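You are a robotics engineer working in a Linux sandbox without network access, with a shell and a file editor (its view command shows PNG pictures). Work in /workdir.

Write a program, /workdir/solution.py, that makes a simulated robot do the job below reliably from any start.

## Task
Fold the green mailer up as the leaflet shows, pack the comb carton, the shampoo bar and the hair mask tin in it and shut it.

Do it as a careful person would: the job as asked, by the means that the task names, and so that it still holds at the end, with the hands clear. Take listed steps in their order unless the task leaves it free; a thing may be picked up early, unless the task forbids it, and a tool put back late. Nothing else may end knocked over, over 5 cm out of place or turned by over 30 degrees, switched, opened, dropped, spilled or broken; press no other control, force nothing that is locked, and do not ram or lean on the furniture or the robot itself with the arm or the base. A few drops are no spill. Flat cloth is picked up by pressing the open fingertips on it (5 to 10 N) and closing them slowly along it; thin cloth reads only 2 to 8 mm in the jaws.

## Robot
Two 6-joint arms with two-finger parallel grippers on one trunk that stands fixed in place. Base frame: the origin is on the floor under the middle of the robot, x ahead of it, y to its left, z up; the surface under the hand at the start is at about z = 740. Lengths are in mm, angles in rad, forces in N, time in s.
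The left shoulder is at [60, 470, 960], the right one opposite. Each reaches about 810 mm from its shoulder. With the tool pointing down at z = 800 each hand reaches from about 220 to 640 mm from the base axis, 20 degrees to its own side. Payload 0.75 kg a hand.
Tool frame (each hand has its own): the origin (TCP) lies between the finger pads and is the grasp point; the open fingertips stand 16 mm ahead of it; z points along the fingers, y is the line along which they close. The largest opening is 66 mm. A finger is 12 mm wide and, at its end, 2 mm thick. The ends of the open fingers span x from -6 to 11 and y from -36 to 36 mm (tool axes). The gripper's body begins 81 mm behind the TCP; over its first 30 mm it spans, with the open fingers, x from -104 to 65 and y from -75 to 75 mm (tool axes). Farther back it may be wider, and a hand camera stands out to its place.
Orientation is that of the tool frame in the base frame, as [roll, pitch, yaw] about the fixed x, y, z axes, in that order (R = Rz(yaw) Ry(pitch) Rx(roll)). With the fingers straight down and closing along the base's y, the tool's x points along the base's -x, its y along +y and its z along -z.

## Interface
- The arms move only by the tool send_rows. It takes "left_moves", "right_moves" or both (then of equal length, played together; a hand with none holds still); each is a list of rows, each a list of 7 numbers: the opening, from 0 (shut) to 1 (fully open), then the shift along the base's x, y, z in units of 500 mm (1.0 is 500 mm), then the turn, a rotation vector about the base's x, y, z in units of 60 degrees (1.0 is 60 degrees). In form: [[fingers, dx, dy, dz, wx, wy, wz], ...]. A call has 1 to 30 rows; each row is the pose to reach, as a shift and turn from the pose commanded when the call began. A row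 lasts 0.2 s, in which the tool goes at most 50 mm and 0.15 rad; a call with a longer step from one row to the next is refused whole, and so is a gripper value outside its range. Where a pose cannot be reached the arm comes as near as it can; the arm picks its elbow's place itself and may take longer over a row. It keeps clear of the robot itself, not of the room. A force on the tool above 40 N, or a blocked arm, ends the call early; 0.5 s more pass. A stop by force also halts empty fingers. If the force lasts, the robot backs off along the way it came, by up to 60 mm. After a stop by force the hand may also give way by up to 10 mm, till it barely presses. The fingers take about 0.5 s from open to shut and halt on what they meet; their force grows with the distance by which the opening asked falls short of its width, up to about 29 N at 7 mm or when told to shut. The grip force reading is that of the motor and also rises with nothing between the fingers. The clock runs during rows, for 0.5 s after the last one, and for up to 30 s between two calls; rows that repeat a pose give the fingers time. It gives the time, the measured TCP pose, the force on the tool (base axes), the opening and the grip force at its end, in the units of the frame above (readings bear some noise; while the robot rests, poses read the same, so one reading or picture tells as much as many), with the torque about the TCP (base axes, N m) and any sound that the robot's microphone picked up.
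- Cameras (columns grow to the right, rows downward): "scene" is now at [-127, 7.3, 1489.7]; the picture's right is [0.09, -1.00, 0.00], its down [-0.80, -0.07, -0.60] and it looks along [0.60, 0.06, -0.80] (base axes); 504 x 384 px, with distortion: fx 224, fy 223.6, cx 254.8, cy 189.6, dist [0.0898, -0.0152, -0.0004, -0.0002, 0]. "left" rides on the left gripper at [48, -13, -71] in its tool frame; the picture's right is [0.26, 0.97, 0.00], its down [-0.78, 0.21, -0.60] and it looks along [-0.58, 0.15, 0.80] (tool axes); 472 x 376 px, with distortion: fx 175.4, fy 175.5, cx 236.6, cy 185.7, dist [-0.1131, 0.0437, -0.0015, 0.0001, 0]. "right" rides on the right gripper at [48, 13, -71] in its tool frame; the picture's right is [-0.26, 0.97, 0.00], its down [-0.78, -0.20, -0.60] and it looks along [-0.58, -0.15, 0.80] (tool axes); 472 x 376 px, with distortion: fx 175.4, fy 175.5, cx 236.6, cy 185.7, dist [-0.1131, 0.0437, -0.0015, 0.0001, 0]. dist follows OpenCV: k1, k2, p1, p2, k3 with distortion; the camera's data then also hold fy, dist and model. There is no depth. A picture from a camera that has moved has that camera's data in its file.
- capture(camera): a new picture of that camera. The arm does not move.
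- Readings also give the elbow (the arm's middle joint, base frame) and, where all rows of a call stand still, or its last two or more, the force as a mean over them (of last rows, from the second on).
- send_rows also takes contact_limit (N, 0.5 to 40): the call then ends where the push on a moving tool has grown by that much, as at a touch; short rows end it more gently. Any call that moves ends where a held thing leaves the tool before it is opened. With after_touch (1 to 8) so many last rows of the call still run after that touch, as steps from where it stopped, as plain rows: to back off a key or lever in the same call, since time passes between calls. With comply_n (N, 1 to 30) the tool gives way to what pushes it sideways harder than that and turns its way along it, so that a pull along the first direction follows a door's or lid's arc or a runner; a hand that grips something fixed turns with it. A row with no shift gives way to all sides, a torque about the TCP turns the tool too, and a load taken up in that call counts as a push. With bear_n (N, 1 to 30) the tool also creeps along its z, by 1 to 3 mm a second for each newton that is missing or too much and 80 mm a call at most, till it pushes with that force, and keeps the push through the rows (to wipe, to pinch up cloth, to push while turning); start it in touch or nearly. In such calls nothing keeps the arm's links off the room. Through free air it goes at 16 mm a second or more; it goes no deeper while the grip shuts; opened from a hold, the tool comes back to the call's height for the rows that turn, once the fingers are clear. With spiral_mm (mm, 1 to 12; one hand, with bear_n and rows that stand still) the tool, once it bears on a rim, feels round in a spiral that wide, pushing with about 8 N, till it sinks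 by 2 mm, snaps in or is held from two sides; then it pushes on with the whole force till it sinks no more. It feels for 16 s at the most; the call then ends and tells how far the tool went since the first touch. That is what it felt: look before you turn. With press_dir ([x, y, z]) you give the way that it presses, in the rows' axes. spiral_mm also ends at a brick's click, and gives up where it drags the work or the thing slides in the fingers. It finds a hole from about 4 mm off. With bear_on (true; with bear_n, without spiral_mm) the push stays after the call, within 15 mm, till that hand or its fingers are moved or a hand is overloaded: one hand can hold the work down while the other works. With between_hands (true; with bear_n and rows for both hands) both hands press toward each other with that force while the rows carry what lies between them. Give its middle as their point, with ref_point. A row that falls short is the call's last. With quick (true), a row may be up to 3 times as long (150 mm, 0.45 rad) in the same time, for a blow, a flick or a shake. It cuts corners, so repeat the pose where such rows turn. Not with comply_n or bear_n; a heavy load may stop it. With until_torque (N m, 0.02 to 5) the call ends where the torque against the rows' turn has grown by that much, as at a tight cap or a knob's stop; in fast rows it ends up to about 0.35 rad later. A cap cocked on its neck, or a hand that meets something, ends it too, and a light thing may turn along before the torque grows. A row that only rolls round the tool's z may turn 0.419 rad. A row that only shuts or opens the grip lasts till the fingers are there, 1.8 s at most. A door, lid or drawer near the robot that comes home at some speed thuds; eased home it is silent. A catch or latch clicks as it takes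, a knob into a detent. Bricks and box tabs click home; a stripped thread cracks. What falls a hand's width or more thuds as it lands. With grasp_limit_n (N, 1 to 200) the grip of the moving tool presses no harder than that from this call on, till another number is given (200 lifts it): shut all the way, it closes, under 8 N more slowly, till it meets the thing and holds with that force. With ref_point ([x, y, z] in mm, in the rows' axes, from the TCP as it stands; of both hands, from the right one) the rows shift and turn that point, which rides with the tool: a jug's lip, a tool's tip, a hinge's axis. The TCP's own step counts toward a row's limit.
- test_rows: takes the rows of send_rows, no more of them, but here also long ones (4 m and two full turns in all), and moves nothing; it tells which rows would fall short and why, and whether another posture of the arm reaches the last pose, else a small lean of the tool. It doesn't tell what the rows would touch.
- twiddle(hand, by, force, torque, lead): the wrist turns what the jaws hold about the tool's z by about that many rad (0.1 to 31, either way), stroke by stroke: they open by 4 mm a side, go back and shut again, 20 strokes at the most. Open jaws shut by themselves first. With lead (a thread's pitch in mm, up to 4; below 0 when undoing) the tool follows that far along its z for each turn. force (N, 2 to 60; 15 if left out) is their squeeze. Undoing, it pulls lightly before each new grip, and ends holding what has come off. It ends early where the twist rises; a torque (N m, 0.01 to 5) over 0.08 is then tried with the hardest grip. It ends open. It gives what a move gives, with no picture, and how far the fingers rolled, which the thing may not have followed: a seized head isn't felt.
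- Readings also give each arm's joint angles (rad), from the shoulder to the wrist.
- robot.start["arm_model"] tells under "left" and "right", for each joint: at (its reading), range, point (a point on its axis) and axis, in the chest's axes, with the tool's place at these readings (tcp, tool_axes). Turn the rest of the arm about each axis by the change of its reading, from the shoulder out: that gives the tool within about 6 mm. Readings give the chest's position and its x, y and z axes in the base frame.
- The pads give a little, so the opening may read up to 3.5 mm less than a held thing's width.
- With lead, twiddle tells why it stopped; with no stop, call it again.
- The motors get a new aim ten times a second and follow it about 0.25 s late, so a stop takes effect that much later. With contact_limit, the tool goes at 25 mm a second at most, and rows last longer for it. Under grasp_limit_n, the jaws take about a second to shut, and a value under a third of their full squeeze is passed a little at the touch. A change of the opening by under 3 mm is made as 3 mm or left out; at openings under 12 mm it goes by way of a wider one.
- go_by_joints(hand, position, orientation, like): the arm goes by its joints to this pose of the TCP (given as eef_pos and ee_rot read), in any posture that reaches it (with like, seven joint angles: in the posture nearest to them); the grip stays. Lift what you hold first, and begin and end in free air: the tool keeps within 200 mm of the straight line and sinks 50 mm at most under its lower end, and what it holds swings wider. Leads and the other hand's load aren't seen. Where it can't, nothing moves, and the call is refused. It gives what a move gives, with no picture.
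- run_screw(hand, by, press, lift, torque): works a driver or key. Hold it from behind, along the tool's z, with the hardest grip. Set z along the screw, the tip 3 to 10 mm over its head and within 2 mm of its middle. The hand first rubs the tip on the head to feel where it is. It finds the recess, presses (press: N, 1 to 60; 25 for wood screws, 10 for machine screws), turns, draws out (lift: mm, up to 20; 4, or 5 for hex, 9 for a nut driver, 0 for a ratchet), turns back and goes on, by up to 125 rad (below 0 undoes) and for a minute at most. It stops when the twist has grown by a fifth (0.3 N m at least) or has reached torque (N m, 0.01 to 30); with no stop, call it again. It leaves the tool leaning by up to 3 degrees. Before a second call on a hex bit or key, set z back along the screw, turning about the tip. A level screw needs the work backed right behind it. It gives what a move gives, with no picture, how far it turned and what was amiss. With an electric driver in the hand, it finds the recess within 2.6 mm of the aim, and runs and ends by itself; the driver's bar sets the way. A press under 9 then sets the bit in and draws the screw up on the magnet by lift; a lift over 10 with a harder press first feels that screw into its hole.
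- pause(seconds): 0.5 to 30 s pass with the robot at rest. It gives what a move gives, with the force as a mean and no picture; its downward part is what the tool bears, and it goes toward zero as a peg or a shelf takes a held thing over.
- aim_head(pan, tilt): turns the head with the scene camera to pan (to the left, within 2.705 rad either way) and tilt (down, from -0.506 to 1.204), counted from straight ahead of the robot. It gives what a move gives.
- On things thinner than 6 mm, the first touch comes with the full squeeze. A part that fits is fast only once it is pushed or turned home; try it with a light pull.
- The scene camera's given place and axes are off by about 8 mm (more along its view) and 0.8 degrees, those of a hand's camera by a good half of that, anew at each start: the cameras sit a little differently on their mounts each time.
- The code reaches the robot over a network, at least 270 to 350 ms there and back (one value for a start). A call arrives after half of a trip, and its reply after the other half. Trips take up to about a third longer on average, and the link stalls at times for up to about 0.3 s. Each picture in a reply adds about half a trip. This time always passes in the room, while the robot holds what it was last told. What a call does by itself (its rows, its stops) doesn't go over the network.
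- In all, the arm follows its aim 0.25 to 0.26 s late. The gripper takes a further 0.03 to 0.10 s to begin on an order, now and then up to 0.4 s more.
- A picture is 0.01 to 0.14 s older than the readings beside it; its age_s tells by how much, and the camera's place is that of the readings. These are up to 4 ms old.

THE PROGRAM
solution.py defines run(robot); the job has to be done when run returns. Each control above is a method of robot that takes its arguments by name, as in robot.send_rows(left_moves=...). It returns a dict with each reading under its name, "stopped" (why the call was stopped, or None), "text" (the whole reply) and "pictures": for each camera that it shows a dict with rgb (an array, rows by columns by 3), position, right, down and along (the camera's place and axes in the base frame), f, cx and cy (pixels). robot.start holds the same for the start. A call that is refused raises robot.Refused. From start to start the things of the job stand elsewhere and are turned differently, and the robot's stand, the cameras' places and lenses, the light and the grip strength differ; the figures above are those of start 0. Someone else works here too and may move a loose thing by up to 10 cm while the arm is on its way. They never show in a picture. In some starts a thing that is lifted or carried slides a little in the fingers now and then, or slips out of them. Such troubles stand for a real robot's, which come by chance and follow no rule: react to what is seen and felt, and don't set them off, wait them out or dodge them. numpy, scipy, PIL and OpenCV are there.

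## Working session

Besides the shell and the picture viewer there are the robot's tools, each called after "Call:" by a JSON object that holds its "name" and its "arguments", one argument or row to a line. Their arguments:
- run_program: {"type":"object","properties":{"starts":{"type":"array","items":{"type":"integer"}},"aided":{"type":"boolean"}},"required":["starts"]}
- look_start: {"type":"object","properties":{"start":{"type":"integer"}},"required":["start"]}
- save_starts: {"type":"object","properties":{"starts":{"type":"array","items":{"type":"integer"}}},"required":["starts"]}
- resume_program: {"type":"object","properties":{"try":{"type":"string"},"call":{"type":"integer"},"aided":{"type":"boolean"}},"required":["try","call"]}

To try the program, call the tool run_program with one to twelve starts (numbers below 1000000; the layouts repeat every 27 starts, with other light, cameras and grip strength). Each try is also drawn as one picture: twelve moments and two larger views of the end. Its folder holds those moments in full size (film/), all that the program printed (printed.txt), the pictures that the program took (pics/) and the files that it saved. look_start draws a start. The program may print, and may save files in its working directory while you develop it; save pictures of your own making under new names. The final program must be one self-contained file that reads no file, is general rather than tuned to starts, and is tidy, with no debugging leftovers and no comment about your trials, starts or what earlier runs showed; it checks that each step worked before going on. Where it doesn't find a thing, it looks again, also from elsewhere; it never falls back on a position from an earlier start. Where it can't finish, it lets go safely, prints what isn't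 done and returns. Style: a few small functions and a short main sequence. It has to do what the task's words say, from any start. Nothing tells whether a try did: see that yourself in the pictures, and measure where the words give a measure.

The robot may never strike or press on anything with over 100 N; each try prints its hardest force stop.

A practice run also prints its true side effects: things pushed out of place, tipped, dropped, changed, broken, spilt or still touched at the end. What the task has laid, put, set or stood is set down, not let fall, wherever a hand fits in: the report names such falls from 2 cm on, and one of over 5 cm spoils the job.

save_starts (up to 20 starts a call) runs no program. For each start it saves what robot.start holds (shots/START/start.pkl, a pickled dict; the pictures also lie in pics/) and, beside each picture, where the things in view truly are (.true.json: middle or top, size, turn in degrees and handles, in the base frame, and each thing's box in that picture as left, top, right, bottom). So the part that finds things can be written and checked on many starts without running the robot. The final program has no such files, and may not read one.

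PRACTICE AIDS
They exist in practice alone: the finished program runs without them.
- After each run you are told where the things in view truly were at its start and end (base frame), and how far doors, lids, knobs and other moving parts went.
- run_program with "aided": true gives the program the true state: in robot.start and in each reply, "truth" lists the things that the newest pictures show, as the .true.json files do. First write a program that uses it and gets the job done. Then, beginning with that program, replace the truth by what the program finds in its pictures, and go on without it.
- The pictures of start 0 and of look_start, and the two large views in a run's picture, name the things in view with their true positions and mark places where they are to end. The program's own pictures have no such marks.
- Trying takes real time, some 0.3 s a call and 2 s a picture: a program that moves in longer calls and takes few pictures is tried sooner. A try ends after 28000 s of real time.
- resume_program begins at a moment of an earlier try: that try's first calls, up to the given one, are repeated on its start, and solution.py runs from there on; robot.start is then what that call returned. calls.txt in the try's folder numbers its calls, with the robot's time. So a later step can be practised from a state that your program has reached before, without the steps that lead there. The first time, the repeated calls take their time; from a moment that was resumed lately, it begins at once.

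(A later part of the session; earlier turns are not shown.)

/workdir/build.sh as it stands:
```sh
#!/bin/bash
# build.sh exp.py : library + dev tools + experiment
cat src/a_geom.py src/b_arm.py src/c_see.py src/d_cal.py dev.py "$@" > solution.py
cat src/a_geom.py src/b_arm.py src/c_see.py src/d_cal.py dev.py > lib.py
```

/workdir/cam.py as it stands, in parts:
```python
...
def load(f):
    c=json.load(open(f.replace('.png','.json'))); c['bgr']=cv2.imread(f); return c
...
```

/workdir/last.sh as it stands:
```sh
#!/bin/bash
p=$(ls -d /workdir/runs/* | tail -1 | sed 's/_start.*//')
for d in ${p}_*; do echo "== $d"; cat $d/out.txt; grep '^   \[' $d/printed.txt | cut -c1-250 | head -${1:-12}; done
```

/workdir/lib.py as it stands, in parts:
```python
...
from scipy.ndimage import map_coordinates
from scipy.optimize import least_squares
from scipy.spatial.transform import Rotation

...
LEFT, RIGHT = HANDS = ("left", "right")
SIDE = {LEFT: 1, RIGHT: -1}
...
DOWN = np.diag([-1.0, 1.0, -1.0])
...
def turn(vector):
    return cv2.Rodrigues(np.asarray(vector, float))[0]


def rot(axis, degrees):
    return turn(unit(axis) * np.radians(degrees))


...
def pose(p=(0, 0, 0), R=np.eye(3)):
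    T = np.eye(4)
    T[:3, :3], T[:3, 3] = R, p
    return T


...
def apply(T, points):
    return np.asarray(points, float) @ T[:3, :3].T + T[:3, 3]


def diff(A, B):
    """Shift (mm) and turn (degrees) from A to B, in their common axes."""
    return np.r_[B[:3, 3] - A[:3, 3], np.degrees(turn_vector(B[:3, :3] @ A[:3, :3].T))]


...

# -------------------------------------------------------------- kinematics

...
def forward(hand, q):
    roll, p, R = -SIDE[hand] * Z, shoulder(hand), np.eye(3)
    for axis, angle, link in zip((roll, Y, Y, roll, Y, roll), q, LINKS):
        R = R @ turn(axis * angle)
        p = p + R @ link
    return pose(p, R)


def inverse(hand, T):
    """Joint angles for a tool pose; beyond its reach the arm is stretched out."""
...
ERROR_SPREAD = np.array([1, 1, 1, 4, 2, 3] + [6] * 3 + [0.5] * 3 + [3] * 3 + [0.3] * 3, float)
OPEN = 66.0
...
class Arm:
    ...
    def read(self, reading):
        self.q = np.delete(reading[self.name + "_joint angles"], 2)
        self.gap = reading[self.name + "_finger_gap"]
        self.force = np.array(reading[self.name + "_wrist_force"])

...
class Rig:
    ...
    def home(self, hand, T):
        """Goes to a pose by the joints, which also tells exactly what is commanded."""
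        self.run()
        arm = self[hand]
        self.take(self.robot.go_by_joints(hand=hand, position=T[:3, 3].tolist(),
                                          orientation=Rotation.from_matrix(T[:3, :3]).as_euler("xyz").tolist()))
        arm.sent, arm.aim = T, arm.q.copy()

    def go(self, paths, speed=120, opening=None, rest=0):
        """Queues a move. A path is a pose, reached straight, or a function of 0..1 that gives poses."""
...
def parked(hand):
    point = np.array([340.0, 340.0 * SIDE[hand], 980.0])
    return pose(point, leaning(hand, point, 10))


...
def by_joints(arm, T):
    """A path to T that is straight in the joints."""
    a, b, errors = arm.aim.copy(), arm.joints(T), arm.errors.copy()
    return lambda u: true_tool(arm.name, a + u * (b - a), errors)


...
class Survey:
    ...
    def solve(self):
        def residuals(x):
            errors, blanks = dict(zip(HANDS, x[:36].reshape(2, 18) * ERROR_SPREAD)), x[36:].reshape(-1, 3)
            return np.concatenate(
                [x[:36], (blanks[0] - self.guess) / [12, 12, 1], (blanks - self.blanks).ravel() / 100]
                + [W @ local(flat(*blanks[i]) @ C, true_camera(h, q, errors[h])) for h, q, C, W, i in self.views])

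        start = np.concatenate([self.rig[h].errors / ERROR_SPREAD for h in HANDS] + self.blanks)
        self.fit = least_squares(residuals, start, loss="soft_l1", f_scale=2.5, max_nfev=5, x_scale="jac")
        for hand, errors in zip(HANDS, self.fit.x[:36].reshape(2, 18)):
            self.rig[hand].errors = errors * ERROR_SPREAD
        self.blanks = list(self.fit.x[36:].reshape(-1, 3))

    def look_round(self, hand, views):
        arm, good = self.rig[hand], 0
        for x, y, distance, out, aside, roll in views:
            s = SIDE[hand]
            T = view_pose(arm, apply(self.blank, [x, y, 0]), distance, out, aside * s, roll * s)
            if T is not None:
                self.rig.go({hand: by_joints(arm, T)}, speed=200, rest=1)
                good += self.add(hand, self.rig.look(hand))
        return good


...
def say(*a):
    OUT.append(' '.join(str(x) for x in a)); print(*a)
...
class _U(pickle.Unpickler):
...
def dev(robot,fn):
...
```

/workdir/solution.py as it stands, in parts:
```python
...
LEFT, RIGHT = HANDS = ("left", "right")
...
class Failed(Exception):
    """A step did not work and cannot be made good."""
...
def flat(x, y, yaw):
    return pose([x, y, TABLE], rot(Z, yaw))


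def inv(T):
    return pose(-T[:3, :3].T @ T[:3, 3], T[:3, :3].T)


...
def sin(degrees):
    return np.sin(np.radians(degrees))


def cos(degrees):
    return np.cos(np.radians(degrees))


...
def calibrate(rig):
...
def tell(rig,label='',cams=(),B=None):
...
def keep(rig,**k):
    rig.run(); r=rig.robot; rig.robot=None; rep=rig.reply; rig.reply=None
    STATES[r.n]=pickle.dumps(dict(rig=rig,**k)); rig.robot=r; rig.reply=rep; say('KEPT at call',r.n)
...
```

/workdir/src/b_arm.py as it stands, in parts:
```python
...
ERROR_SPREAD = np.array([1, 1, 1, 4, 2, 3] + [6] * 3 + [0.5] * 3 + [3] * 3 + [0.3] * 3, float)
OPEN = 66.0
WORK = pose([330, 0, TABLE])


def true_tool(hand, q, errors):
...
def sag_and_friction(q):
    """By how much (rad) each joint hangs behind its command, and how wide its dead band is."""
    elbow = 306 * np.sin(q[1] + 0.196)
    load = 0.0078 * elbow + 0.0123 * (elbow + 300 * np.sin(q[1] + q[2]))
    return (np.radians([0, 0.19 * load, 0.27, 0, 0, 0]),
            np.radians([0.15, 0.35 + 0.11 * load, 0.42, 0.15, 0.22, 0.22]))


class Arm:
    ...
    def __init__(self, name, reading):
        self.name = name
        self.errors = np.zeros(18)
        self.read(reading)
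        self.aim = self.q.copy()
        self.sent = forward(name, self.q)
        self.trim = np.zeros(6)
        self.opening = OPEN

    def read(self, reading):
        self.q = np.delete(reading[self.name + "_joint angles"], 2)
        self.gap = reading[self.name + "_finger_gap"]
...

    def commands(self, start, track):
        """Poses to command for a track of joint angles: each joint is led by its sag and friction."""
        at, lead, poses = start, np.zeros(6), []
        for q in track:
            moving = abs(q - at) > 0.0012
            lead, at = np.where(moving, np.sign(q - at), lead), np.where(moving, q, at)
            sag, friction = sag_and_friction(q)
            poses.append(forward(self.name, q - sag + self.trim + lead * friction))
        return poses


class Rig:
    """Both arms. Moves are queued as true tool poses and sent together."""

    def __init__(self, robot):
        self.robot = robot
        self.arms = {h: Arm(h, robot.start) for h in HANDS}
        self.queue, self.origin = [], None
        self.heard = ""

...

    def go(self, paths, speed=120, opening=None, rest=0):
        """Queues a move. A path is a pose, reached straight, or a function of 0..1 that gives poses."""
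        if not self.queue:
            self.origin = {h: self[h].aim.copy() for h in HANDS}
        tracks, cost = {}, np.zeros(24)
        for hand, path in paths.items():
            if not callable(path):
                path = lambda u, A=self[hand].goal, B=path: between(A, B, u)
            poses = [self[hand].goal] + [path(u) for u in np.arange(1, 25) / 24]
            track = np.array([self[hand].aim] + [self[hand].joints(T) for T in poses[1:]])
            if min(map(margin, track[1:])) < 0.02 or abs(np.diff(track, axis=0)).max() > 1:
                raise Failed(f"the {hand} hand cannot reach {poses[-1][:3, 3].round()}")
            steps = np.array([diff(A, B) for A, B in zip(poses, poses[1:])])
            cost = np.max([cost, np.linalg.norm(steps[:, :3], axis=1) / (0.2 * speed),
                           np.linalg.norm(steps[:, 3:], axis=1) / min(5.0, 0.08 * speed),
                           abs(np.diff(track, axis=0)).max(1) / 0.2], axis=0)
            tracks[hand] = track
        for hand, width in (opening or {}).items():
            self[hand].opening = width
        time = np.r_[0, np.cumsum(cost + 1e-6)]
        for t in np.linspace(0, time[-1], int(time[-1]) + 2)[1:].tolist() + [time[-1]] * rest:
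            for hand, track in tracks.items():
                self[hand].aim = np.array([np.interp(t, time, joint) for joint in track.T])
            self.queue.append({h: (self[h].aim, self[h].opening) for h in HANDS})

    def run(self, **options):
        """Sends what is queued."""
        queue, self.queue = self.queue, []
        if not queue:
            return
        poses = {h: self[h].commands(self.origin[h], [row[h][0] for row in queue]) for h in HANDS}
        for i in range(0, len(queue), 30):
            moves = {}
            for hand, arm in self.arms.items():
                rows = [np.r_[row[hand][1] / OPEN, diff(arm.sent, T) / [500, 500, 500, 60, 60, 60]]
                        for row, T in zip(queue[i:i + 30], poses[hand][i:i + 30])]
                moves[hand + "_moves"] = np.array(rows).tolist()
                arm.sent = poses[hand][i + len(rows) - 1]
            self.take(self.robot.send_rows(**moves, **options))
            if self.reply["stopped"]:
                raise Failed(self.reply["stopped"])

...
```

```bash
cd /workdir; python3 - <<'E'
s=open('src/d_cal.py').read()
old=s[s.index('        self.fit = least_squares'):s.index('    def look_round')]
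s=s.replace(old,'''        x = descend(residuals, start, 4)
        for hand, errors in zip(HANDS, x[:36].reshape(2, 18)):
            self.rig[hand].errors = errors * ERROR_SPREAD
        self.blanks = list(x[36:].reshape(-1, 3))
        self.misfit = residuals(x)

''')
open('src/d_cal.py','w').write(s)
s=open('src/a_geom.py').read()
s=s.replace("from scipy.optimize import least_squares\n","")
s=s.replace('''# -------------------------------------------------------------- kinematics''','''def descend(residuals, x, rounds):
    """Gauss-Newton; after the first rounds, residuals far over 3 count less."""
    for i in range(rounds):
        r = residuals(x)
        J = np.column_stack([(residuals(x + e) - r) / 1e-3 for e in np.eye(len(x)) * 1e-3])
        w = 1 / np.hypot(1, r / 3) if i > 1 else np.ones(len(r))
        x = x - np.linalg.solve(J.T @ (J * w[:, None]), J.T @ (w * r))
    return x


# -------------------------------------------------------------- kinematics''')
open('src/a_geom.py','w').write(s)
E
./build.sh /dev/null; python3 - <<'E'
from lib import *
import lib,io
np.set_printoptions(precision=2)
k=lib._U(io.BytesIO(pickle.load(open('runs/009_start9/states.pkl','rb'))[32].replace(b'',b''))).load()
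sv=k['sv']; import time; t=time.time(); sv.solve(); print(time.time()-t); sv.solve()
print(sv.blanks,*[sv.rig[h].errors for h in HANDS],sep='\n'); print(sv.misfit[42:].reshape(-1,6))
L={e[0]:e for e in pickle.load(open('runs/009_start9/log.pkl','rb'))}
for n in (45,48,52):
    a,b=L[n-1][3],L[n][3]; qa,qb=[np.delete(o['right_joint angles'],2) for o in(a,b)]
    r=np.array(L[n][2]['right_moves'][-1][1:])*[500,500,500,60,60,60]
    T=forward('right',qa); Tc=pose(T[:3,3]+r[:3],turn(np.radians(r[3:]))@T[:3,:3])
    tip=lambda q:apply(forward('right',q),[2.5,0,16])
    Jz=np.array([(tip(qb+e)-tip(qb))[2]/1e-4 for e in np.eye(6)*1e-4])
    print(n,'defl',np.degrees(qb-inverse('right',Tc)),'lever z',Jz,b['right_wrist_force'],b['right_ft_torque'])
E
cat > e6.py <<'E'
def rows_to(arm,T,n=1):
    return [[arm.opening/OPEN,*map(float,diff(arm.sent,T)/[500,500,500,60,60,60])]]
def main(rig):
    r=rig.robot
    for h in HANDS: rig.home(h,parked(h))
    # platform
    h=RIGHT
    for name,R,y in (('down cam-back',DOWN,-100),('down mount-back',DOWN@rot(Z,-150),-100),('rail-back',DOWN@rot(Z,-90),-100),('lean30 rail',rot(Y,-30)@DOWN@rot(Z,-90),-100),('lean30',rot(Y,-30)@DOWN,-100),('lean50',rot(Y,-50)@DOWN,-100)):
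      for z in (760,):
        A=pose([450,y,z+100],R); rig.go({h:by_joints(rig[h],A)},speed=200); rig.run()
        rows=sum([rows_to(rig[h],pose([450,y,z],R))]+[rows_to(rig[h],pose([x,y,z],R)) for x in np.arange(440,150,-10)],[])
        o=r.test_rows(right_moves=rows); say(name,z,o['text'][:260])
    rig.go({h:by_joints(rig[h],parked(h))},speed=200); rig.run()
    # between the hands
    for name,lean,roll in (('vert',0,0),('vert90',0,90),('30',30,0),('30/90',30,90),('45',45,0),('45/90',45,90)):
        P={h:pose([380,150*SIDE[h],850],rot(X,-lean*SIDE[h])@DOWN@rot(Z,roll*SIDE[h])) for h in HANDS}
        rig.go({h:by_joints(rig[h],P[h]) for h in HANDS},speed=200,opening={h:0 for h in HANDS}); rig.run()
        mv={h+'_moves':sum([rows_to(rig[h],pose([380,y*SIDE[h],850],P[h][:3,:3])) for y in np.arange(145,-1,-5)],[]) for h in HANDS}
        o=r.test_rows(**mv); say(name,o['text'][:300])
def run(robot): dev(robot,main)
E
./build.sh e6.py
```

```text
0.32057857513427734
[array([338.75, -78.25, -98.16])]
[-0.25  0.66 -0.1   2.09 -0.67  3.36 -2.26  4.92  5.12 -0.08 -0.31  0.03  0.79 -0.51 -8.25 -0.08  0.01 -0.04]
[-1.59  0.09  0.5   4.58  1.7  -3.09  2.62 -1.61  4.47  0.49 -0.27 -0.15  5.2   0.19  1.22  0.1   0.2   0.06]
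[[-0.37 -0.7   0.22 -0.35 -0.37 -0.15]
 [ 1.   -0.34  0.76  0.13 -1.18 -0.16]
 [-0.99  0.21  1.89 -0.09  0.02  1.11]
 [ 0.74 -0.02 -0.69 -0.62  1.36 -1.24]
 [-0.14 -0.09  1.39  0.03 -1.57 -0.29]
 [-0.1   0.46 -2.19  0.37 -1.6   1.14]
 [-0.55  0.4  -0.32  0.81  1.57 -1.16]
 [-0.44 -0.57  1.18 -1.01  1.03 -0.54]
 [ 0.59 -0.95 -0.35 -0.69 -0.75 -0.23]
 [ 1.45  0.78  0.86  0.12 -1.79 -1.05]
 [-0.9   0.52 -0.94  1.17 -0.72  1.01]
 [-0.48 -0.53  0.96 -0.28 -0.35 -0.34]
 [-0.76  0.63 -1.18  0.4   2.47 -0.02]
 [ 0.46 -0.09  0.26  0.07 -0.32  1.74]]
45 defl [ 0.   -0.73  0.32 -0.37  0.46  0.36] lever z [   0.   -494.43 -279.94   -1.83  -97.28   -0.07] [-6.8, -11.4, 15.7] [-0.37, 0.13, 0.0]
48 defl [ 0.01 -0.82 -0.28 -0.37  0.31  0.49] lever z [   0.   -469.83 -237.8    57.43   82.9     1.39] [-9.0, -10.1, 16.5] [-0.09, -0.13, -0.06]
52 defl [-0.   -0.6  -0.09 -0.29  0.07  0.36] lever z [   0.   -484.88 -252.85  -61.78   73.38   -1.61] [-4.8, -10.7, 11.7] [-0.06, -0.01, -0.1]
```

Call:
{"name": "run_program", "arguments": {
  "starts": [9]
}}

```text
start 9: the program ran to its end; ended at 61 s after 28 calls; force stops 0; side effects: none; picture: runs/010_start9/film.png
truly, at the start (base frame, mm): green mailer middle [345.0, -78.0, 741.0], turned -98.0 degrees; comb carton middle [568.0, 249.0, 748.0], turned 157.0 degrees; green mailer inside top [349.0, -79.0, 743.0], turned -98.0 degrees; shampoo bar middle [431.0, 246.0, 750.0], turned 174.0 degrees; hair mask tin middle [485.0, 117.0, 749.0], turned -18.0 degrees; green mailer left inner wall middle [374.0, 126.0, 741.0], turned to 0.0 degrees (shut 90.0, open 0.0); green mailer front wall middle [252.0, -65.0, 741.0], turned to 0.0 degrees (shut 90.0, open 0.0); green mailer back wall middle [439.0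, -91.0, 741.0], turned to -0.0 degrees (shut 90.0, open 0.0); green mailer right outer wall middle [327.0, -206.0, 741.0], turned to -0.0 degrees (shut 90.0, open 0.0); green mailer left wall top middle [368.0, 88.0, 741.0], turned to 0.0 degrees (shut 90.0, open 0.0); green mailer right front ear middle [237.0, -180.0, 741.0], turned to -0.0 degrees (shut 90.0, open 0.0); green mailer right back ear middle [421.0, -206.0, 741.0], turned to 0.0 degrees (shut 90.0, open 0.0); green mailer right wall top middle [322.0, -244.0, 741.0], turned to 0.0 degrees (shut 90.0, open 0.0); green mailer left outer wall middle [363.0, 50.0, 741.0], turned to -0.0 degrees (shut 90.0, open 0.0); green mailer left front ear middle [269.0, 50.0, 741.0], turned to -0.0 degrees (shut 90.0, open 0.0); green mailer left back ear middle [453.0, 24.0, 741.0], turned to 0.0 degrees (shut 90.0, open 0.0)
truly, at the end (base frame, mm): green mailer middle [345.0, -78.0, 741.0], turned -98.0 degrees; comb carton middle [568.0, 249.0, 748.0], turned 157.0 degrees; green mailer inside top [349.0, -79.0, 743.0], turned -98.0 degrees; shampoo bar middle [431.0, 246.0, 750.0], turned 174.0 degrees; hair mask tin middle [485.0, 117.0, 749.0], turned -18.0 degrees; green mailer left inner wall middle [374.0, 126.0, 741.0], turned to 0.0 degrees (shut 90.0, open 0.0); green mailer left wall top middle [368.0, 88.0, 741.0], turned to 0.0 degrees (shut 90.0, open 0.0); green mailer right back ear middle [421.0, -206.0, 741.0], turned to 0.0 degrees (shut 90.0, open 0.0); green mailer back wall middle [439.0, -91.0, 741.0], turned to -0.0 degrees (shut 90.0, open 0.0); green mailer right outer wall middle [327.0, -206.0, 741.0], turned to -0.0 degrees (shut 90.0, open 0.0); green mailer left outer wall middle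 [363.0, 50.0, 741.0], turned to -0.0 degrees (shut 90.0, open 0.0); green mailer right wall top middle [322.0, -244.0, 741.0], turned to 0.0 degrees (shut 90.0, open 0.0); green mailer right lid wing middle [516.0, -212.0, 741.0], turned to 0.0 degrees (shut 90.0, open 0.0); green mailer left back ear middle [453.0, 24.0, 741.0], turned to 0.0 degrees (shut 90.0, open 0.0); green mailer lid middle [531.0, -104.0, 741.0], turned to -0.0 degrees (shut 90.0, open 0.0); green mailer right inner wall middle [316.0, -282.0, 741.0], turned to 0.0 degrees (shut 90.0, open 0.0)
truly, parts that move: green mailer left inner wall turns from 90 (shut) to 0 (open) degrees: 0 at the start, 0 to 0 on the way, 0 at the end; green mailer front wall turns from 90 (shut) to 0 (open) degrees: 0 at the start, 0 to 0 on the way, 0 at the end; green mailer back wall turns from 90 (shut) to 0 (open) degrees: -0 at the start, -0 to -0 on the way, -0 at the end; green mailer right outer wall turns from 90 (shut) to 0 (open) degrees: -0 at the start, -0 to -0 on the way, -0 at the end; green mailer left wall top turns from 90 (shut) to 0 (open) degrees: 0 at the start, 0 to 0 on the way, 0 at the end; green mailer right front ear turns from 90 (shut) to 0 (open) degrees: -0 at the start, -0 to -0 on the way, -0 at the end; green mailer right back ear turns from 90 (shut) to 0 (open) degrees: 0 at the start, 0 to 0 on the way, 0 at the end; green mailer right wall top turns from 90 (shut) to 0 (open) degrees: 0 at the start, 0 to 0 on the way, 0 at the end
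```

```bash
cd /workdir; ./last.sh
```

```text
== /workdir/runs/010_start9
down cam-back 760 right hand would fall short: row 23, 24, 25, 26, 27, 28, 29, 30 (row 23: the arm would meet the robot's body; short by 7.0 mm and 0.0 rad; no clear posture reaches the last pose from here)
down mount-back 760 right hand would fall short: row 24, 25, 26, 27, 28, 29, 30 (row 24: the arm would meet the robot's body; short by 11.0 mm and 0.0 rad; no clear posture reaches the last pose from here)
rail-back 760 right hand would fall short: row 21, 22, 23, 24, 25, 26, 27, 28, 29, 30 (row 21: the arm would meet the robot's body; short by 4.0 mm and 0.0 rad; no clear posture reaches the last pose from here)
lean30 rail 760 right hand would fall short: row 18, 19, 20, 21, 22, 23, 24, 25, 26, 27, 28, 29, 30 (row 18: the arm would meet the robot's body; short by 12.0 mm and 0.0 rad; no clear posture reaches the last pose from here)
lean30 760 right hand would fall short: row 19, 20, 21, 22, 23, 24, 25, 26, 27, 28, 29, 30 (row 19: the arm would meet the robot's body; short by 6.0 mm and 0.0 rad; no clear posture reaches the last pose from here)
lean50 760 right hand would fall short: row 14, 15, 16, 17, 18, 19, 20, 21, 22, 23, 24, 25, 26, 27, 28, 29, 30 (row 14: the arm would meet the robot's body; short by 8.0 mm and 0.0 rad; no clear posture reaches the last pose from here)
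vert every row is in reach
vert90 every row is in reach
30 every row is in reach
30/90 every row is in reach
45 every row is in reach
45/90 every row is in reach
```

```bash
cd /workdir; python3 - <<'E'
s=open('src/b_arm.py').read()
s=s.replace('''OPEN = 66.0
''','''OPEN = 66.0
STIFFNESS = np.degrees([4500, 4500, 4500, 2000, 2000, 2000])
TIP = np.array([2.5, 0, 16])
''')
s=s.replace('''        self.opening = OPEN

''','''        self.opening = OPEN
        self.push = np.zeros(3)

''')
old=s[s.index('    def commands'):s.index('class Rig')]
s=s.replace(old,'''    def commands(self, start, rows):
        """Poses to command for queued rows: each joint is led by its sag, its friction and the push."""
        at, lead, poses = start, np.zeros(6), []
        for q, _, push in rows:
            give = np.zeros(6)
            if push.any():
                tips = np.array([apply(forward(self.name, q + e), TIP) for e in np.eye(7, 6) * 1e-4])
                give = (tips[:6] - tips[6]) / 1e-4 @ push / STIFFNESS
            moving = abs(q + give - at) > 0.0012
            lead, at = np.where(moving, np.sign(q + give - at), lead), np.where(moving, q + give, at)
            sag, friction = sag_and_friction(q)
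            poses.append(forward(self.name, q + give - sag + self.trim + lead * friction))
        return poses


''')
s=s.replace("def go(self, paths, speed=120, opening=None, rest=0):","def go(self, paths, speed=120, opening=None, push=None, rest=0):")
s=s.replace('''            self[hand].opening = width
''','''            self[hand].opening = width
        for hand, force in (push or {}).items():
            self[hand].push = np.array(force, float)
''')
s=s.replace("{h: (self[h].aim, self[h].opening) for h in HANDS}","{h: (self[h].aim, self[h].opening, self[h].push) for h in HANDS}")
s=s.replace("[row[h][0] for row in queue]","[row[h] for row in queue]")
s=s.replace('''            self.origin = {h: self[h].aim.copy() for h in HANDS}''','''            self.origin = {h: self[h].aim + self[h].give(self[h].aim, self[h].push) for h in HANDS}''')
s=s.replace('''    def commands(self, start, rows):''','''    def give(self, q, push):
        """By how much the joints have to be led for the fingertips to push with a force."""
        if not push.any():
            return np.zeros(6)
        tips = np.array([apply(forward(self.name, q + e), TIP) for e in np.eye(7, 6) * 1e-4])
        return (tips[:6] - tips[6]) / 1e-4 @ push / STIFFNESS

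    def commands(self, start, rows):''')
old=s[s.index('        for q, _, push in rows'):s.index('        return poses')]
s=s.replace(old,'''        for q, _, push in rows:
            sag, friction = sag_and_friction(q)
            q = q + self.give(q, push)
            moving = abs(q - at) > 0.0012
            lead, at = np.where(moving, np.sign(q - at), lead), np.where(moving, q, at)
            poses.append(forward(self.name, q - sag + self.trim + lead * friction))
''')
s=s.replace('''            if self.reply["stopped"]:
                raise Failed(self.reply["stopped"])''','''            if self.reply["stopped"] or "short by" in self.reply["text"]:
                raise Failed(self.reply["stopped"] or "short")''')
open('src/b_arm.py','w').write(s)
E
cat > xlib.py <<'E'

def axes(lean,toward,roll=0):
    """Tool axes whose z leans from straight down by lean degrees towards the direction 'toward' (deg, in the plane). roll 0: camera side (+x) under; roll 90: closing line in the leaning plane"""
    return rot(Z,toward)@rot(Y,-lean)@DOWN@rot(Z,roll)
def at(B,p,R,tip=TIP):
    return B@pose(np.array(p,float)-R@np.array(tip,float),R)
def lowtip(R,g):
    """fingertip point of the lower finger"""
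    s=-np.sign(R[2,1]); return TIP+[0,s*(g/2+1),0]
E
cat > e7.py <<'E'
def main(rig):
    sv=calibrate(rig); B=sv.blank
    keep(rig,sv=sv)
    Rl=axes(30,0,0)
    rig.go({LEFT:by_joints(rig[LEFT],at(B,[-40,0,60],Rl))},opening={LEFT:0},speed=200)
    rig.go({LEFT:at(B,[-40,0,6],Rl)}); rig.go({},push={LEFT:[0,0,-15]},rest=2); tell(rig,'hold',B=B)
    keep(rig,sv=sv)
    R=axes(58,180,-90); tp=lowtip(R,66); say(R,tp)
    rig.go({RIGHT:by_joints(rig[RIGHT],at(B,[255,0,50],R,tp))},speed=200)
    rig.go({RIGHT:at(B,[255,0,1],R,tp)},speed=60); rig.go({},push={RIGHT:[0,0,-5]},rest=2)
    def t(l,c=()):
        tell(rig,l,c,B=B); say('   tip',apply(inv(B)@rig[RIGHT].tool,tp))
    t('down',['right'])
    for x in (246,242,239,236,233,230,225):
        rig.go({RIGHT:at(B,[x,0,1],R,tp)},speed=20,rest=1); t(x)
    t('',['right','left'])
    rig.go({},push={RIGHT:[0,0,0]})
    for a in (5,10,20,30,45):
        rig.go({RIGHT:at(B,[171+54*cos(a),0,1+70*sin(a)],R,tp)},speed=30,rest=1); t(a)
    t('',['right','left'])
    rig.go({RIGHT:at(B,[280,0,60],R,tp)}); t('away',['right'])
def run(robot): dev(robot,main)
E
./build.sh xlib.py e7.py; cat > chk.py <<'E'
from solution import *
s=pickle.load(open('shots/9/start.pkl','rb')); B=flat(345,-78,-98)
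for roll in (90,-90):
    R=axes(58,180,roll); print(np.degrees(inverse(RIGHT,at(B,[255,0,1],R,lowtip(R,66)))))
print(np.degrees(inverse(LEFT,at(B,[-40,0,6],axes(30,0,0)))))
E
python3 chk.py
```

```text
[ -6.   31.9 144.1  89.4  58.  -85.2]
[ -6.   31.8 145.   90.   57.9  93.8]
[ 52.9  48.8  77.7  36.1  37.  -71.2]
```

```bash
cd /workdir; ls; wc -l src/*.py dev.py xlib.py e7.py solution.py; cat e7.py xlib.py dev.py build.sh res.py last.sh
```

```text
an4.py
build.sh
cal.pkl
cal1.py
cal2.pkl
cal2.py
cam.py
chk.py
dev.py
dev0.py
e1.py
e2.py
e3.py
e4.py
e5.py
e6.py
e7.py
kin.py
last.sh
lib.py
mont.py
pics
res.py
runs
shots
solution.py
src
start0
tpl.pkl
tpl0.py
v
xlib.py
  132 src/a_geom.py
  152 src/b_arm.py
  123 src/c_see.py
  102 src/d_cal.py
   55 dev.py
    9 xlib.py
   22 e7.py
  595 solution.py
 1190 total
def main(rig):
    sv=calibrate(rig); B=sv.blank
    keep(rig,sv=sv)
    Rl=axes(30,0,0)
    rig.go({LEFT:by_joints(rig[LEFT],at(B,[-40,0,60],Rl))},opening={LEFT:0},speed=200)
    rig.go({LEFT:at(B,[-40,0,6],Rl)}); rig.go({},push={LEFT:[0,0,-15]},rest=2); tell(rig,'hold',B=B)
    keep(rig,sv=sv)
    R=axes(58,180,-90); tp=lowtip(R,66); say(R,tp)
    rig.go({RIGHT:by_joints(rig[RIGHT],at(B,[255,0,50],R,tp))},speed=200)
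    rig.go({RIGHT:at(B,[255,0,1],R,tp)},speed=60); rig.go({},push={RIGHT:[0,0,-5]},rest=2)
    def t(l,c=()):
        tell(rig,l,c,B=B); say('   tip',apply(inv(B)@rig[RIGHT].tool,tp))
    t('down',['right'])
    for x in (246,242,239,236,233,230,225):
        rig.go({RIGHT:at(B,[x,0,1],R,tp)},speed=20,rest=1); t(x)
    t('',['right','left'])
    rig.go({},push={RIGHT:[0,0,0]})
    for a in (5,10,20,30,45):
        rig.go({RIGHT:at(B,[171+54*cos(a),0,1+70*sin(a)],R,tp)},speed=30,rest=1); t(a)
    t('',['right','left'])
    rig.go({RIGHT:at(B,[280,0,60],R,tp)}); t('away',['right'])
def run(robot): dev(robot,main)

def axes(lean,toward,roll=0):
    """Tool axes whose z leans from straight down by lean degrees towards the direction 'toward' (deg, in the plane). roll 0: camera side (+x) under; roll 90: closing line in the leaning plane"""
    return rot(Z,toward)@rot(Y,-lean)@DOWN@rot(Z,roll)
def at(B,p,R,tip=TIP):
    return B@pose(np.array(p,float)-R@np.array(tip,float),R)
def lowtip(R,g):
    """fingertip point of the lower finger"""
    s=-np.sign(R[2,1]); return TIP+[0,s*(g/2+1),0]


# ---- development helpers
np.set_printoptions(precision=1,suppress=True,linewidth=200)
import pickle, base64, zlib, traceback, sys
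class Spy:
    """Counts calls, logs replies and truth."""
    def __init__(s,robot,n=0):
        s.r=robot; s.start=robot.start; s.Refused=robot.Refused; s.n=n; s.log=[]; s.truth={}; s.note(robot.start); s.t=robot.start.get('t',0)
    def note(s,o):
        for t in o.get('truth') or []: s.truth[t['name'].replace('green mailer ','')]=dict(t,n=s.n)
    def __getattr__(s,name):
        f=getattr(s.r,name)
        def call(**k):
            o=f(**k); s.n+=1; s.note(o); s.t=o.get('t',s.t)
            s.log.append((s.n,name,k,o))
            if name=='send_rows':
                extra=[l for l in o['text'].split('\n') if not l.startswith(('t:','left_','right_','chest','head','left joints allow','right joints allow'))]
                if extra: print('   [%d]'%s.n,extra)
            return o
        return call
SHORT={'front wall':'F','back wall':'B','left front ear':'lfe','right front ear':'rfe','left back ear':'lbe','right back ear':'rbe','left outer wall':'LO','left wall top':'LT','left inner wall':'LI','right outer wall':'RO','right wall top':'RT','right inner wall':'RI','lid':'lid','left lid wing':'lw','right lid wing':'rw','tuck flap':'tuck'}
OUT=[]
def say(*a):
    OUT.append(' '.join(str(x) for x in a)); print(*a)
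def tell(rig,label='',cams=(),B=None):
    rig.run(); r=rig.robot; n0=r.n
    for c in cams: rig.look(c)
    T=r.truth; m=T.get('green mailer')
    s='[%d %.0fs] %s '%(r.n,r.t,label)
    if m: s+='box%s %d t%d%s | '%([int(v) for v in m['centre']],m['yaw'],m['tilt'],'' if m['n']>=n0 else '?')
    s+=' '.join('%s%d'%(v,T[k]['now']) for k,v in SHORT.items() if k in T and T[k]['n']>=n0 and abs(T[k]['now'])>=1)
    for h in HANDS:
        a=rig[h]
        if a.tool[2,3]<950: s+=' | %s %s e%s F%s g%.0f'%(h[0],np.round(apply(inv(B) if B is not None else np.eye(4),apply(a.tool,TIPDEV))).astype(int),np.round((inv(B)[:3,:3] if B is not None else np.eye(3))@diff(a.goal,a.tool)[:3]).astype(int),np.round(a.force).astype(int),a.gap)
    say(s)
TIPDEV=np.array([2.5,0,16.])
STATES={}
def keep(rig,**k):
    rig.run(); r=rig.robot; rig.robot=None; rep=rig.reply; rig.reply=None
    STATES[r.n]=pickle.dumps(dict(rig=rig,**k)); rig.robot=r; rig.reply=rep; say('KEPT at call',r.n)
class _U(pickle.Unpickler):
    def find_class(s,m,n): return globals()[n] if n in ('Rig','Arm','Survey','Mailer','Job') else super().find_class(m,n)
def dev(robot,fn):
    import io
    sys.modules.setdefault(__name__,type(sys)(__name__)).__dict__.update({k:v for k,v in globals().items() if isinstance(v,type)})
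    st=globals().get('RESUME')
    spy=Spy(robot,st[0] if st else 0)
    try:
        if st:
            k=_U(io.BytesIO(zlib.decompress(base64.b64decode(st[1])))).load(); k['rig'].robot=spy; k['rig'].reply=robot.start; fn(**k)
        else: fn(Rig(spy))
    except Exception: say(traceback.format_exc()[-900:])
    pickle.dump(STATES,open('states.pkl','wb')); pickle.dump(spy.log,open('log.pkl','wb')); open('out.txt','w').write('\n'.join(OUT)+'\n')
    print('\n'*3000)
#!/bin/bash
# build.sh exp.py : library + dev tools + experiment
cat src/a_geom.py src/b_arm.py src/c_see.py src/d_cal.py dev.py "$@" > solution.py
cat src/a_geom.py src/b_arm.py src/c_see.py src/d_cal.py dev.py > lib.py
# res.py RUN CALL : appends the kept state to solution.py
import sys,pickle,base64,zlib,glob
d=glob.glob('/workdir/runs/'+sys.argv[1]+'*')[0]
S=pickle.load(open(d+'/states.pkl','rb')); n=int(sys.argv[2])
open('/workdir/solution.py','a').write('\nRESUME=(%d,%r)\n'%(n,base64.b64encode(zlib.compress(S[n]))))
print(d)
#!/bin/bash
p=$(ls -d /workdir/runs/* | tail -1 | sed 's/_start.*//')
for d in ${p}_*; do echo "== $d"; cat $d/out.txt; grep '^   \[' $d/printed.txt | cut -c1-250 | head -${1:-12}; done
```

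```bash
cd /workdir; cat src/a_geom.py src/b_arm.py
```

```text
import cv2
import numpy as np
from scipy.ndimage import map_coordinates
from scipy.spatial.transform import Rotation

# ---------------------------------------------------------------- geometry

X, Y, Z = np.eye(3)
LEFT, RIGHT = HANDS = ("left", "right")
SIDE = {LEFT: 1, RIGHT: -1}
TABLE = 740.0
DOWN = np.diag([-1.0, 1.0, -1.0])


class Failed(Exception):
    """A step did not work and cannot be made good."""


def unit(v):
    v = np.asarray(v, float)
    return v / np.linalg.norm(v)


def turn(vector):
    return cv2.Rodrigues(np.asarray(vector, float))[0]


def rot(axis, degrees):
    return turn(unit(axis) * np.radians(degrees))


def turn_vector(R):
    return Rotation.from_matrix(R).as_rotvec()


def frame(z, x):
    z = unit(z)
    x = unit(np.asarray(x, float) - np.dot(x, z) * z)
    return np.column_stack([x, np.cross(z, x), z])


def pose(p=(0, 0, 0), R=np.eye(3)):
    T = np.eye(4)
    T[:3, :3], T[:3, 3] = R, p
    return T


def small(v):
    """The pose of a shift (mm) and a turn vector (degrees)."""
    return pose(v[:3], turn(np.radians(v[3:])))


def flat(x, y, yaw):
    return pose([x, y, TABLE], rot(Z, yaw))


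def inv(T):
    return pose(-T[:3, :3].T @ T[:3, 3], T[:3, :3].T)


def apply(T, points):
    return np.asarray(points, float) @ T[:3, :3].T + T[:3, 3]


def diff(A, B):
    """Shift (mm) and turn (degrees) from A to B, in their common axes."""
    return np.r_[B[:3, 3] - A[:3, 3], np.degrees(turn_vector(B[:3, :3] @ A[:3, :3].T))]


def local(A, B):
    return diff(np.eye(4), inv(A) @ B)


def between(A, B, u):
    d = diff(A, B) * u
    return pose(A[:3, 3] + d[:3], turn(np.radians(d[3:])) @ A[:3, :3])


def sin(degrees):
    return np.sin(np.radians(degrees))


def cos(degrees):
    return np.cos(np.radians(degrees))


def descend(residuals, x, rounds):
    """Gauss-Newton; after the first rounds, residuals far over 3 count less."""
    for i in range(rounds):
        r = residuals(x)
        J = np.column_stack([(residuals(x + e) - r) / 1e-3 for e in np.eye(len(x)) * 1e-3])
        w = 1 / np.hypot(1, r / 3) if i > 1 else np.ones(len(r))
        x = x - np.linalg.solve(J.T @ (J * w[:, None]), J.T @ (w * r))
    return x


# -------------------------------------------------------------- kinematics

LIMITS = np.array([[-3.054, 3.054], [-1.815, 1.222], [0.035, 3.107],
                   [-3.054, 3.054], [-1.833, 2.199], [-3.054, 3.054]])
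LINKS = np.array([[0, 0, 0], [59.6, 0, 300], [0, 0, 200], [0, 0, 100], [0, 0, 104.7], [0, 0, 95]])


def shoulder(hand):
    return np.array([60.0, 470.0 * SIDE[hand], 960.0])


def forward(hand, q):
    roll, p, R = -SIDE[hand] * Z, shoulder(hand), np.eye(3)
    for axis, angle, link in zip((roll, Y, Y, roll, Y, roll), q, LINKS):
        R = R @ turn(axis * angle)
        p = p + R @ link
    return pose(p, R)


def inverse(hand, T):
    """Joint angles for a tool pose; beyond its reach the arm is stretched out."""
    w = T[:3, 3] - 199.7 * T[:3, 2] - shoulder(hand)
    a, b, bend = np.hypot(59.6, 300), 300.0, np.arctan2(59.6, 300)
    d = min(np.linalg.norm(w), a + b - 1e-6)
    pan = np.arctan2(w[1], w[0])
    lift = np.arctan2(np.hypot(*w[:2]), w[2]) - np.arccos((a * a + d * d - b * b) / (2 * a * d)) - bend
    elbow = np.pi - np.arccos((a * a + b * b - d * d) / (2 * a * b)) + bend
    M = (turn(Z * pan) @ turn(Y * (lift + elbow))).T @ T[:3, :3]
    s = -SIDE[hand]
    return np.array([s * pan, lift, elbow, s * np.arctan2(M[1, 2], M[0, 2]),
                     np.arccos(np.clip(M[2, 2], -1, 1)), s * np.arctan2(M[2, 1], -M[2, 0])])


def margin(q):
    """How far (rad) a posture is from the joints' ends, a straight elbow and a straight wrist."""
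    return min((q - LIMITS[:, 0]).min(), (LIMITS[:, 1] - q).min(), q[2] - 0.3, q[4] - 0.1)


# ------------------------------------------------------------------ motion

CAMERA = {h: pose([48, -13 * s, -71], frame([-0.576, 0.153 * s, 0.803], [0.256 * s, 0.967, 0]))
          for h, s in SIDE.items()}
ERROR_SPREAD = np.array([1, 1, 1, 4, 2, 3] + [6] * 3 + [0.5] * 3 + [3] * 3 + [0.3] * 3, float)
OPEN = 66.0
STIFFNESS = np.degrees([4500, 4500, 4500, 2000, 2000, 2000])
TIP = np.array([2.5, 0, 16])
WORK = pose([330, 0, TABLE])


def true_tool(hand, q, errors):
    """Where the tool truly is at read joint angles, given the joint and stand errors."""
    return WORK @ small(errors[6:12]) @ inv(WORK) @ forward(hand, q + np.radians(errors[:6]))


def true_camera(hand, q, errors):
    return true_tool(hand, q, errors) @ CAMERA[hand] @ small(errors[12:])


def sag_and_friction(q):
    """By how much (rad) each joint hangs behind its command, and how wide its dead band is."""
    elbow = 306 * np.sin(q[1] + 0.196)
    load = 0.0078 * elbow + 0.0123 * (elbow + 300 * np.sin(q[1] + q[2]))
    return (np.radians([0, 0.19 * load, 0.27, 0, 0, 0]),
            np.radians([0.15, 0.35 + 0.11 * load, 0.42, 0.15, 0.22, 0.22]))


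class Arm:
    """One arm: its calibration, where it is meant to be, and what it was last told."""

    def __init__(self, name, reading):
        self.name = name
        self.errors = np.zeros(18)
        self.read(reading)
        self.aim = self.q.copy()
        self.sent = forward(name, self.q)
        self.trim = np.zeros(6)
        self.opening = OPEN
        self.push = np.zeros(3)

    def read(self, reading):
        self.q = np.delete(reading[self.name + "_joint angles"], 2)
        self.gap = reading[self.name + "_finger_gap"]
        self.force = np.array(reading[self.name + "_wrist_force"])

    def joints(self, T):
        """The joint readings at which the tool truly stands at T."""
        stand = WORK @ small(self.errors[6:12]) @ inv(WORK)
        return inverse(self.name, inv(stand) @ T) - np.radians(self.errors[:6])

    @property
    def tool(self):
        return true_tool(self.name, self.q, self.errors)

    @property
    def goal(self):
        return true_tool(self.name, self.aim, self.errors)

    def give(self, q, push):
        """By how much the joints have to be led for the fingertips to push with a force."""
        if not push.any():
            return np.zeros(6)
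        tips = np.array([apply(forward(self.name, q + e), TIP) for e in np.eye(7, 6) * 1e-4])
        return (tips[:6] - tips[6]) / 1e-4 @ push / STIFFNESS

    def commands(self, start, rows):
        """Poses to command for queued rows: each joint is led by its sag, its friction and the push."""
        at, lead, poses = start, np.zeros(6), []
        for q, _, push in rows:
            sag, friction = sag_and_friction(q)
            q = q + self.give(q, push)
            moving = abs(q - at) > 0.0012
            lead, at = np.where(moving, np.sign(q - at), lead), np.where(moving, q, at)
            poses.append(forward(self.name, q - sag + self.trim + lead * friction))
        return poses


class Rig:
    """Both arms. Moves are queued as true tool poses and sent together."""

    def __init__(self, robot):
        self.robot = robot
        self.arms = {h: Arm(h, robot.start) for h in HANDS}
        self.queue, self.origin = [], None
        self.heard = ""

    def __getitem__(self, hand):
        return self.arms[hand]

    def take(self, reply):
        self.reply = reply
        for arm in self.arms.values():
            arm.read(reply)

    def home(self, hand, T):
        """Goes to a pose by the joints, which also tells exactly what is commanded."""
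        self.run()
        arm = self[hand]
        self.take(self.robot.go_by_joints(hand=hand, position=T[:3, 3].tolist(),
                                          orientation=Rotation.from_matrix(T[:3, :3]).as_euler("xyz").tolist()))
        arm.sent, arm.aim = T, arm.q.copy()

    def go(self, paths, speed=120, opening=None, push=None, rest=0):
        """Queues a move. A path is a pose, reached straight, or a function of 0..1 that gives poses."""
        if not self.queue:
            self.origin = {h: self[h].aim + self[h].give(self[h].aim, self[h].push) for h in HANDS}
        tracks, cost = {}, np.zeros(24)
        for hand, path in paths.items():
            if not callable(path):
                path = lambda u, A=self[hand].goal, B=path: between(A, B, u)
            poses = [self[hand].goal] + [path(u) for u in np.arange(1, 25) / 24]
            track = np.array([self[hand].aim] + [self[hand].joints(T) for T in poses[1:]])
            if min(map(margin, track[1:])) < 0.02 or abs(np.diff(track, axis=0)).max() > 1:
                raise Failed(f"the {hand} hand cannot reach {poses[-1][:3, 3].round()}")
            steps = np.array([diff(A, B) for A, B in zip(poses, poses[1:])])
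            cost = np.max([cost, np.linalg.norm(steps[:, :3], axis=1) / (0.2 * speed),
                           np.linalg.norm(steps[:, 3:], axis=1) / min(5.0, 0.08 * speed),
                           abs(np.diff(track, axis=0)).max(1) / 0.2], axis=0)
            tracks[hand] = track
        for hand, width in (opening or {}).items():
            self[hand].opening = width
        for hand, force in (push or {}).items():
            self[hand].push = np.array(force, float)
        time = np.r_[0, np.cumsum(cost + 1e-6)]
        for t in np.linspace(0, time[-1], int(time[-1]) + 2)[1:].tolist() + [time[-1]] * rest:
            for hand, track in tracks.items():
                self[hand].aim = np.array([np.interp(t, time, joint) for joint in track.T])
            self.queue.append({h: (self[h].aim, self[h].opening, self[h].push) for h in HANDS})

    def run(self, **options):
        """Sends what is queued."""
        queue, self.queue = self.queue, []
        if not queue:
            return
        poses = {h: self[h].commands(self.origin[h], [row[h] for row in queue]) for h in HANDS}
        for i in range(0, len(queue), 30):
            moves = {}
            for hand, arm in self.arms.items():
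                rows = [np.r_[row[hand][1] / OPEN, diff(arm.sent, T) / [500, 500, 500, 60, 60, 60]]
                        for row, T in zip(queue[i:i + 30], poses[hand][i:i + 30])]
                moves[hand + "_moves"] = np.array(rows).tolist()
                arm.sent = poses[hand][i + len(rows) - 1]
            self.take(self.robot.send_rows(**moves, **options))
            if self.reply["stopped"] or "short by" in self.reply["text"]:
                raise Failed(self.reply["stopped"] or "short")

    def look(self, camera):
        self.run()
        return self.robot.capture(camera=camera)["pictures"][camera]
```

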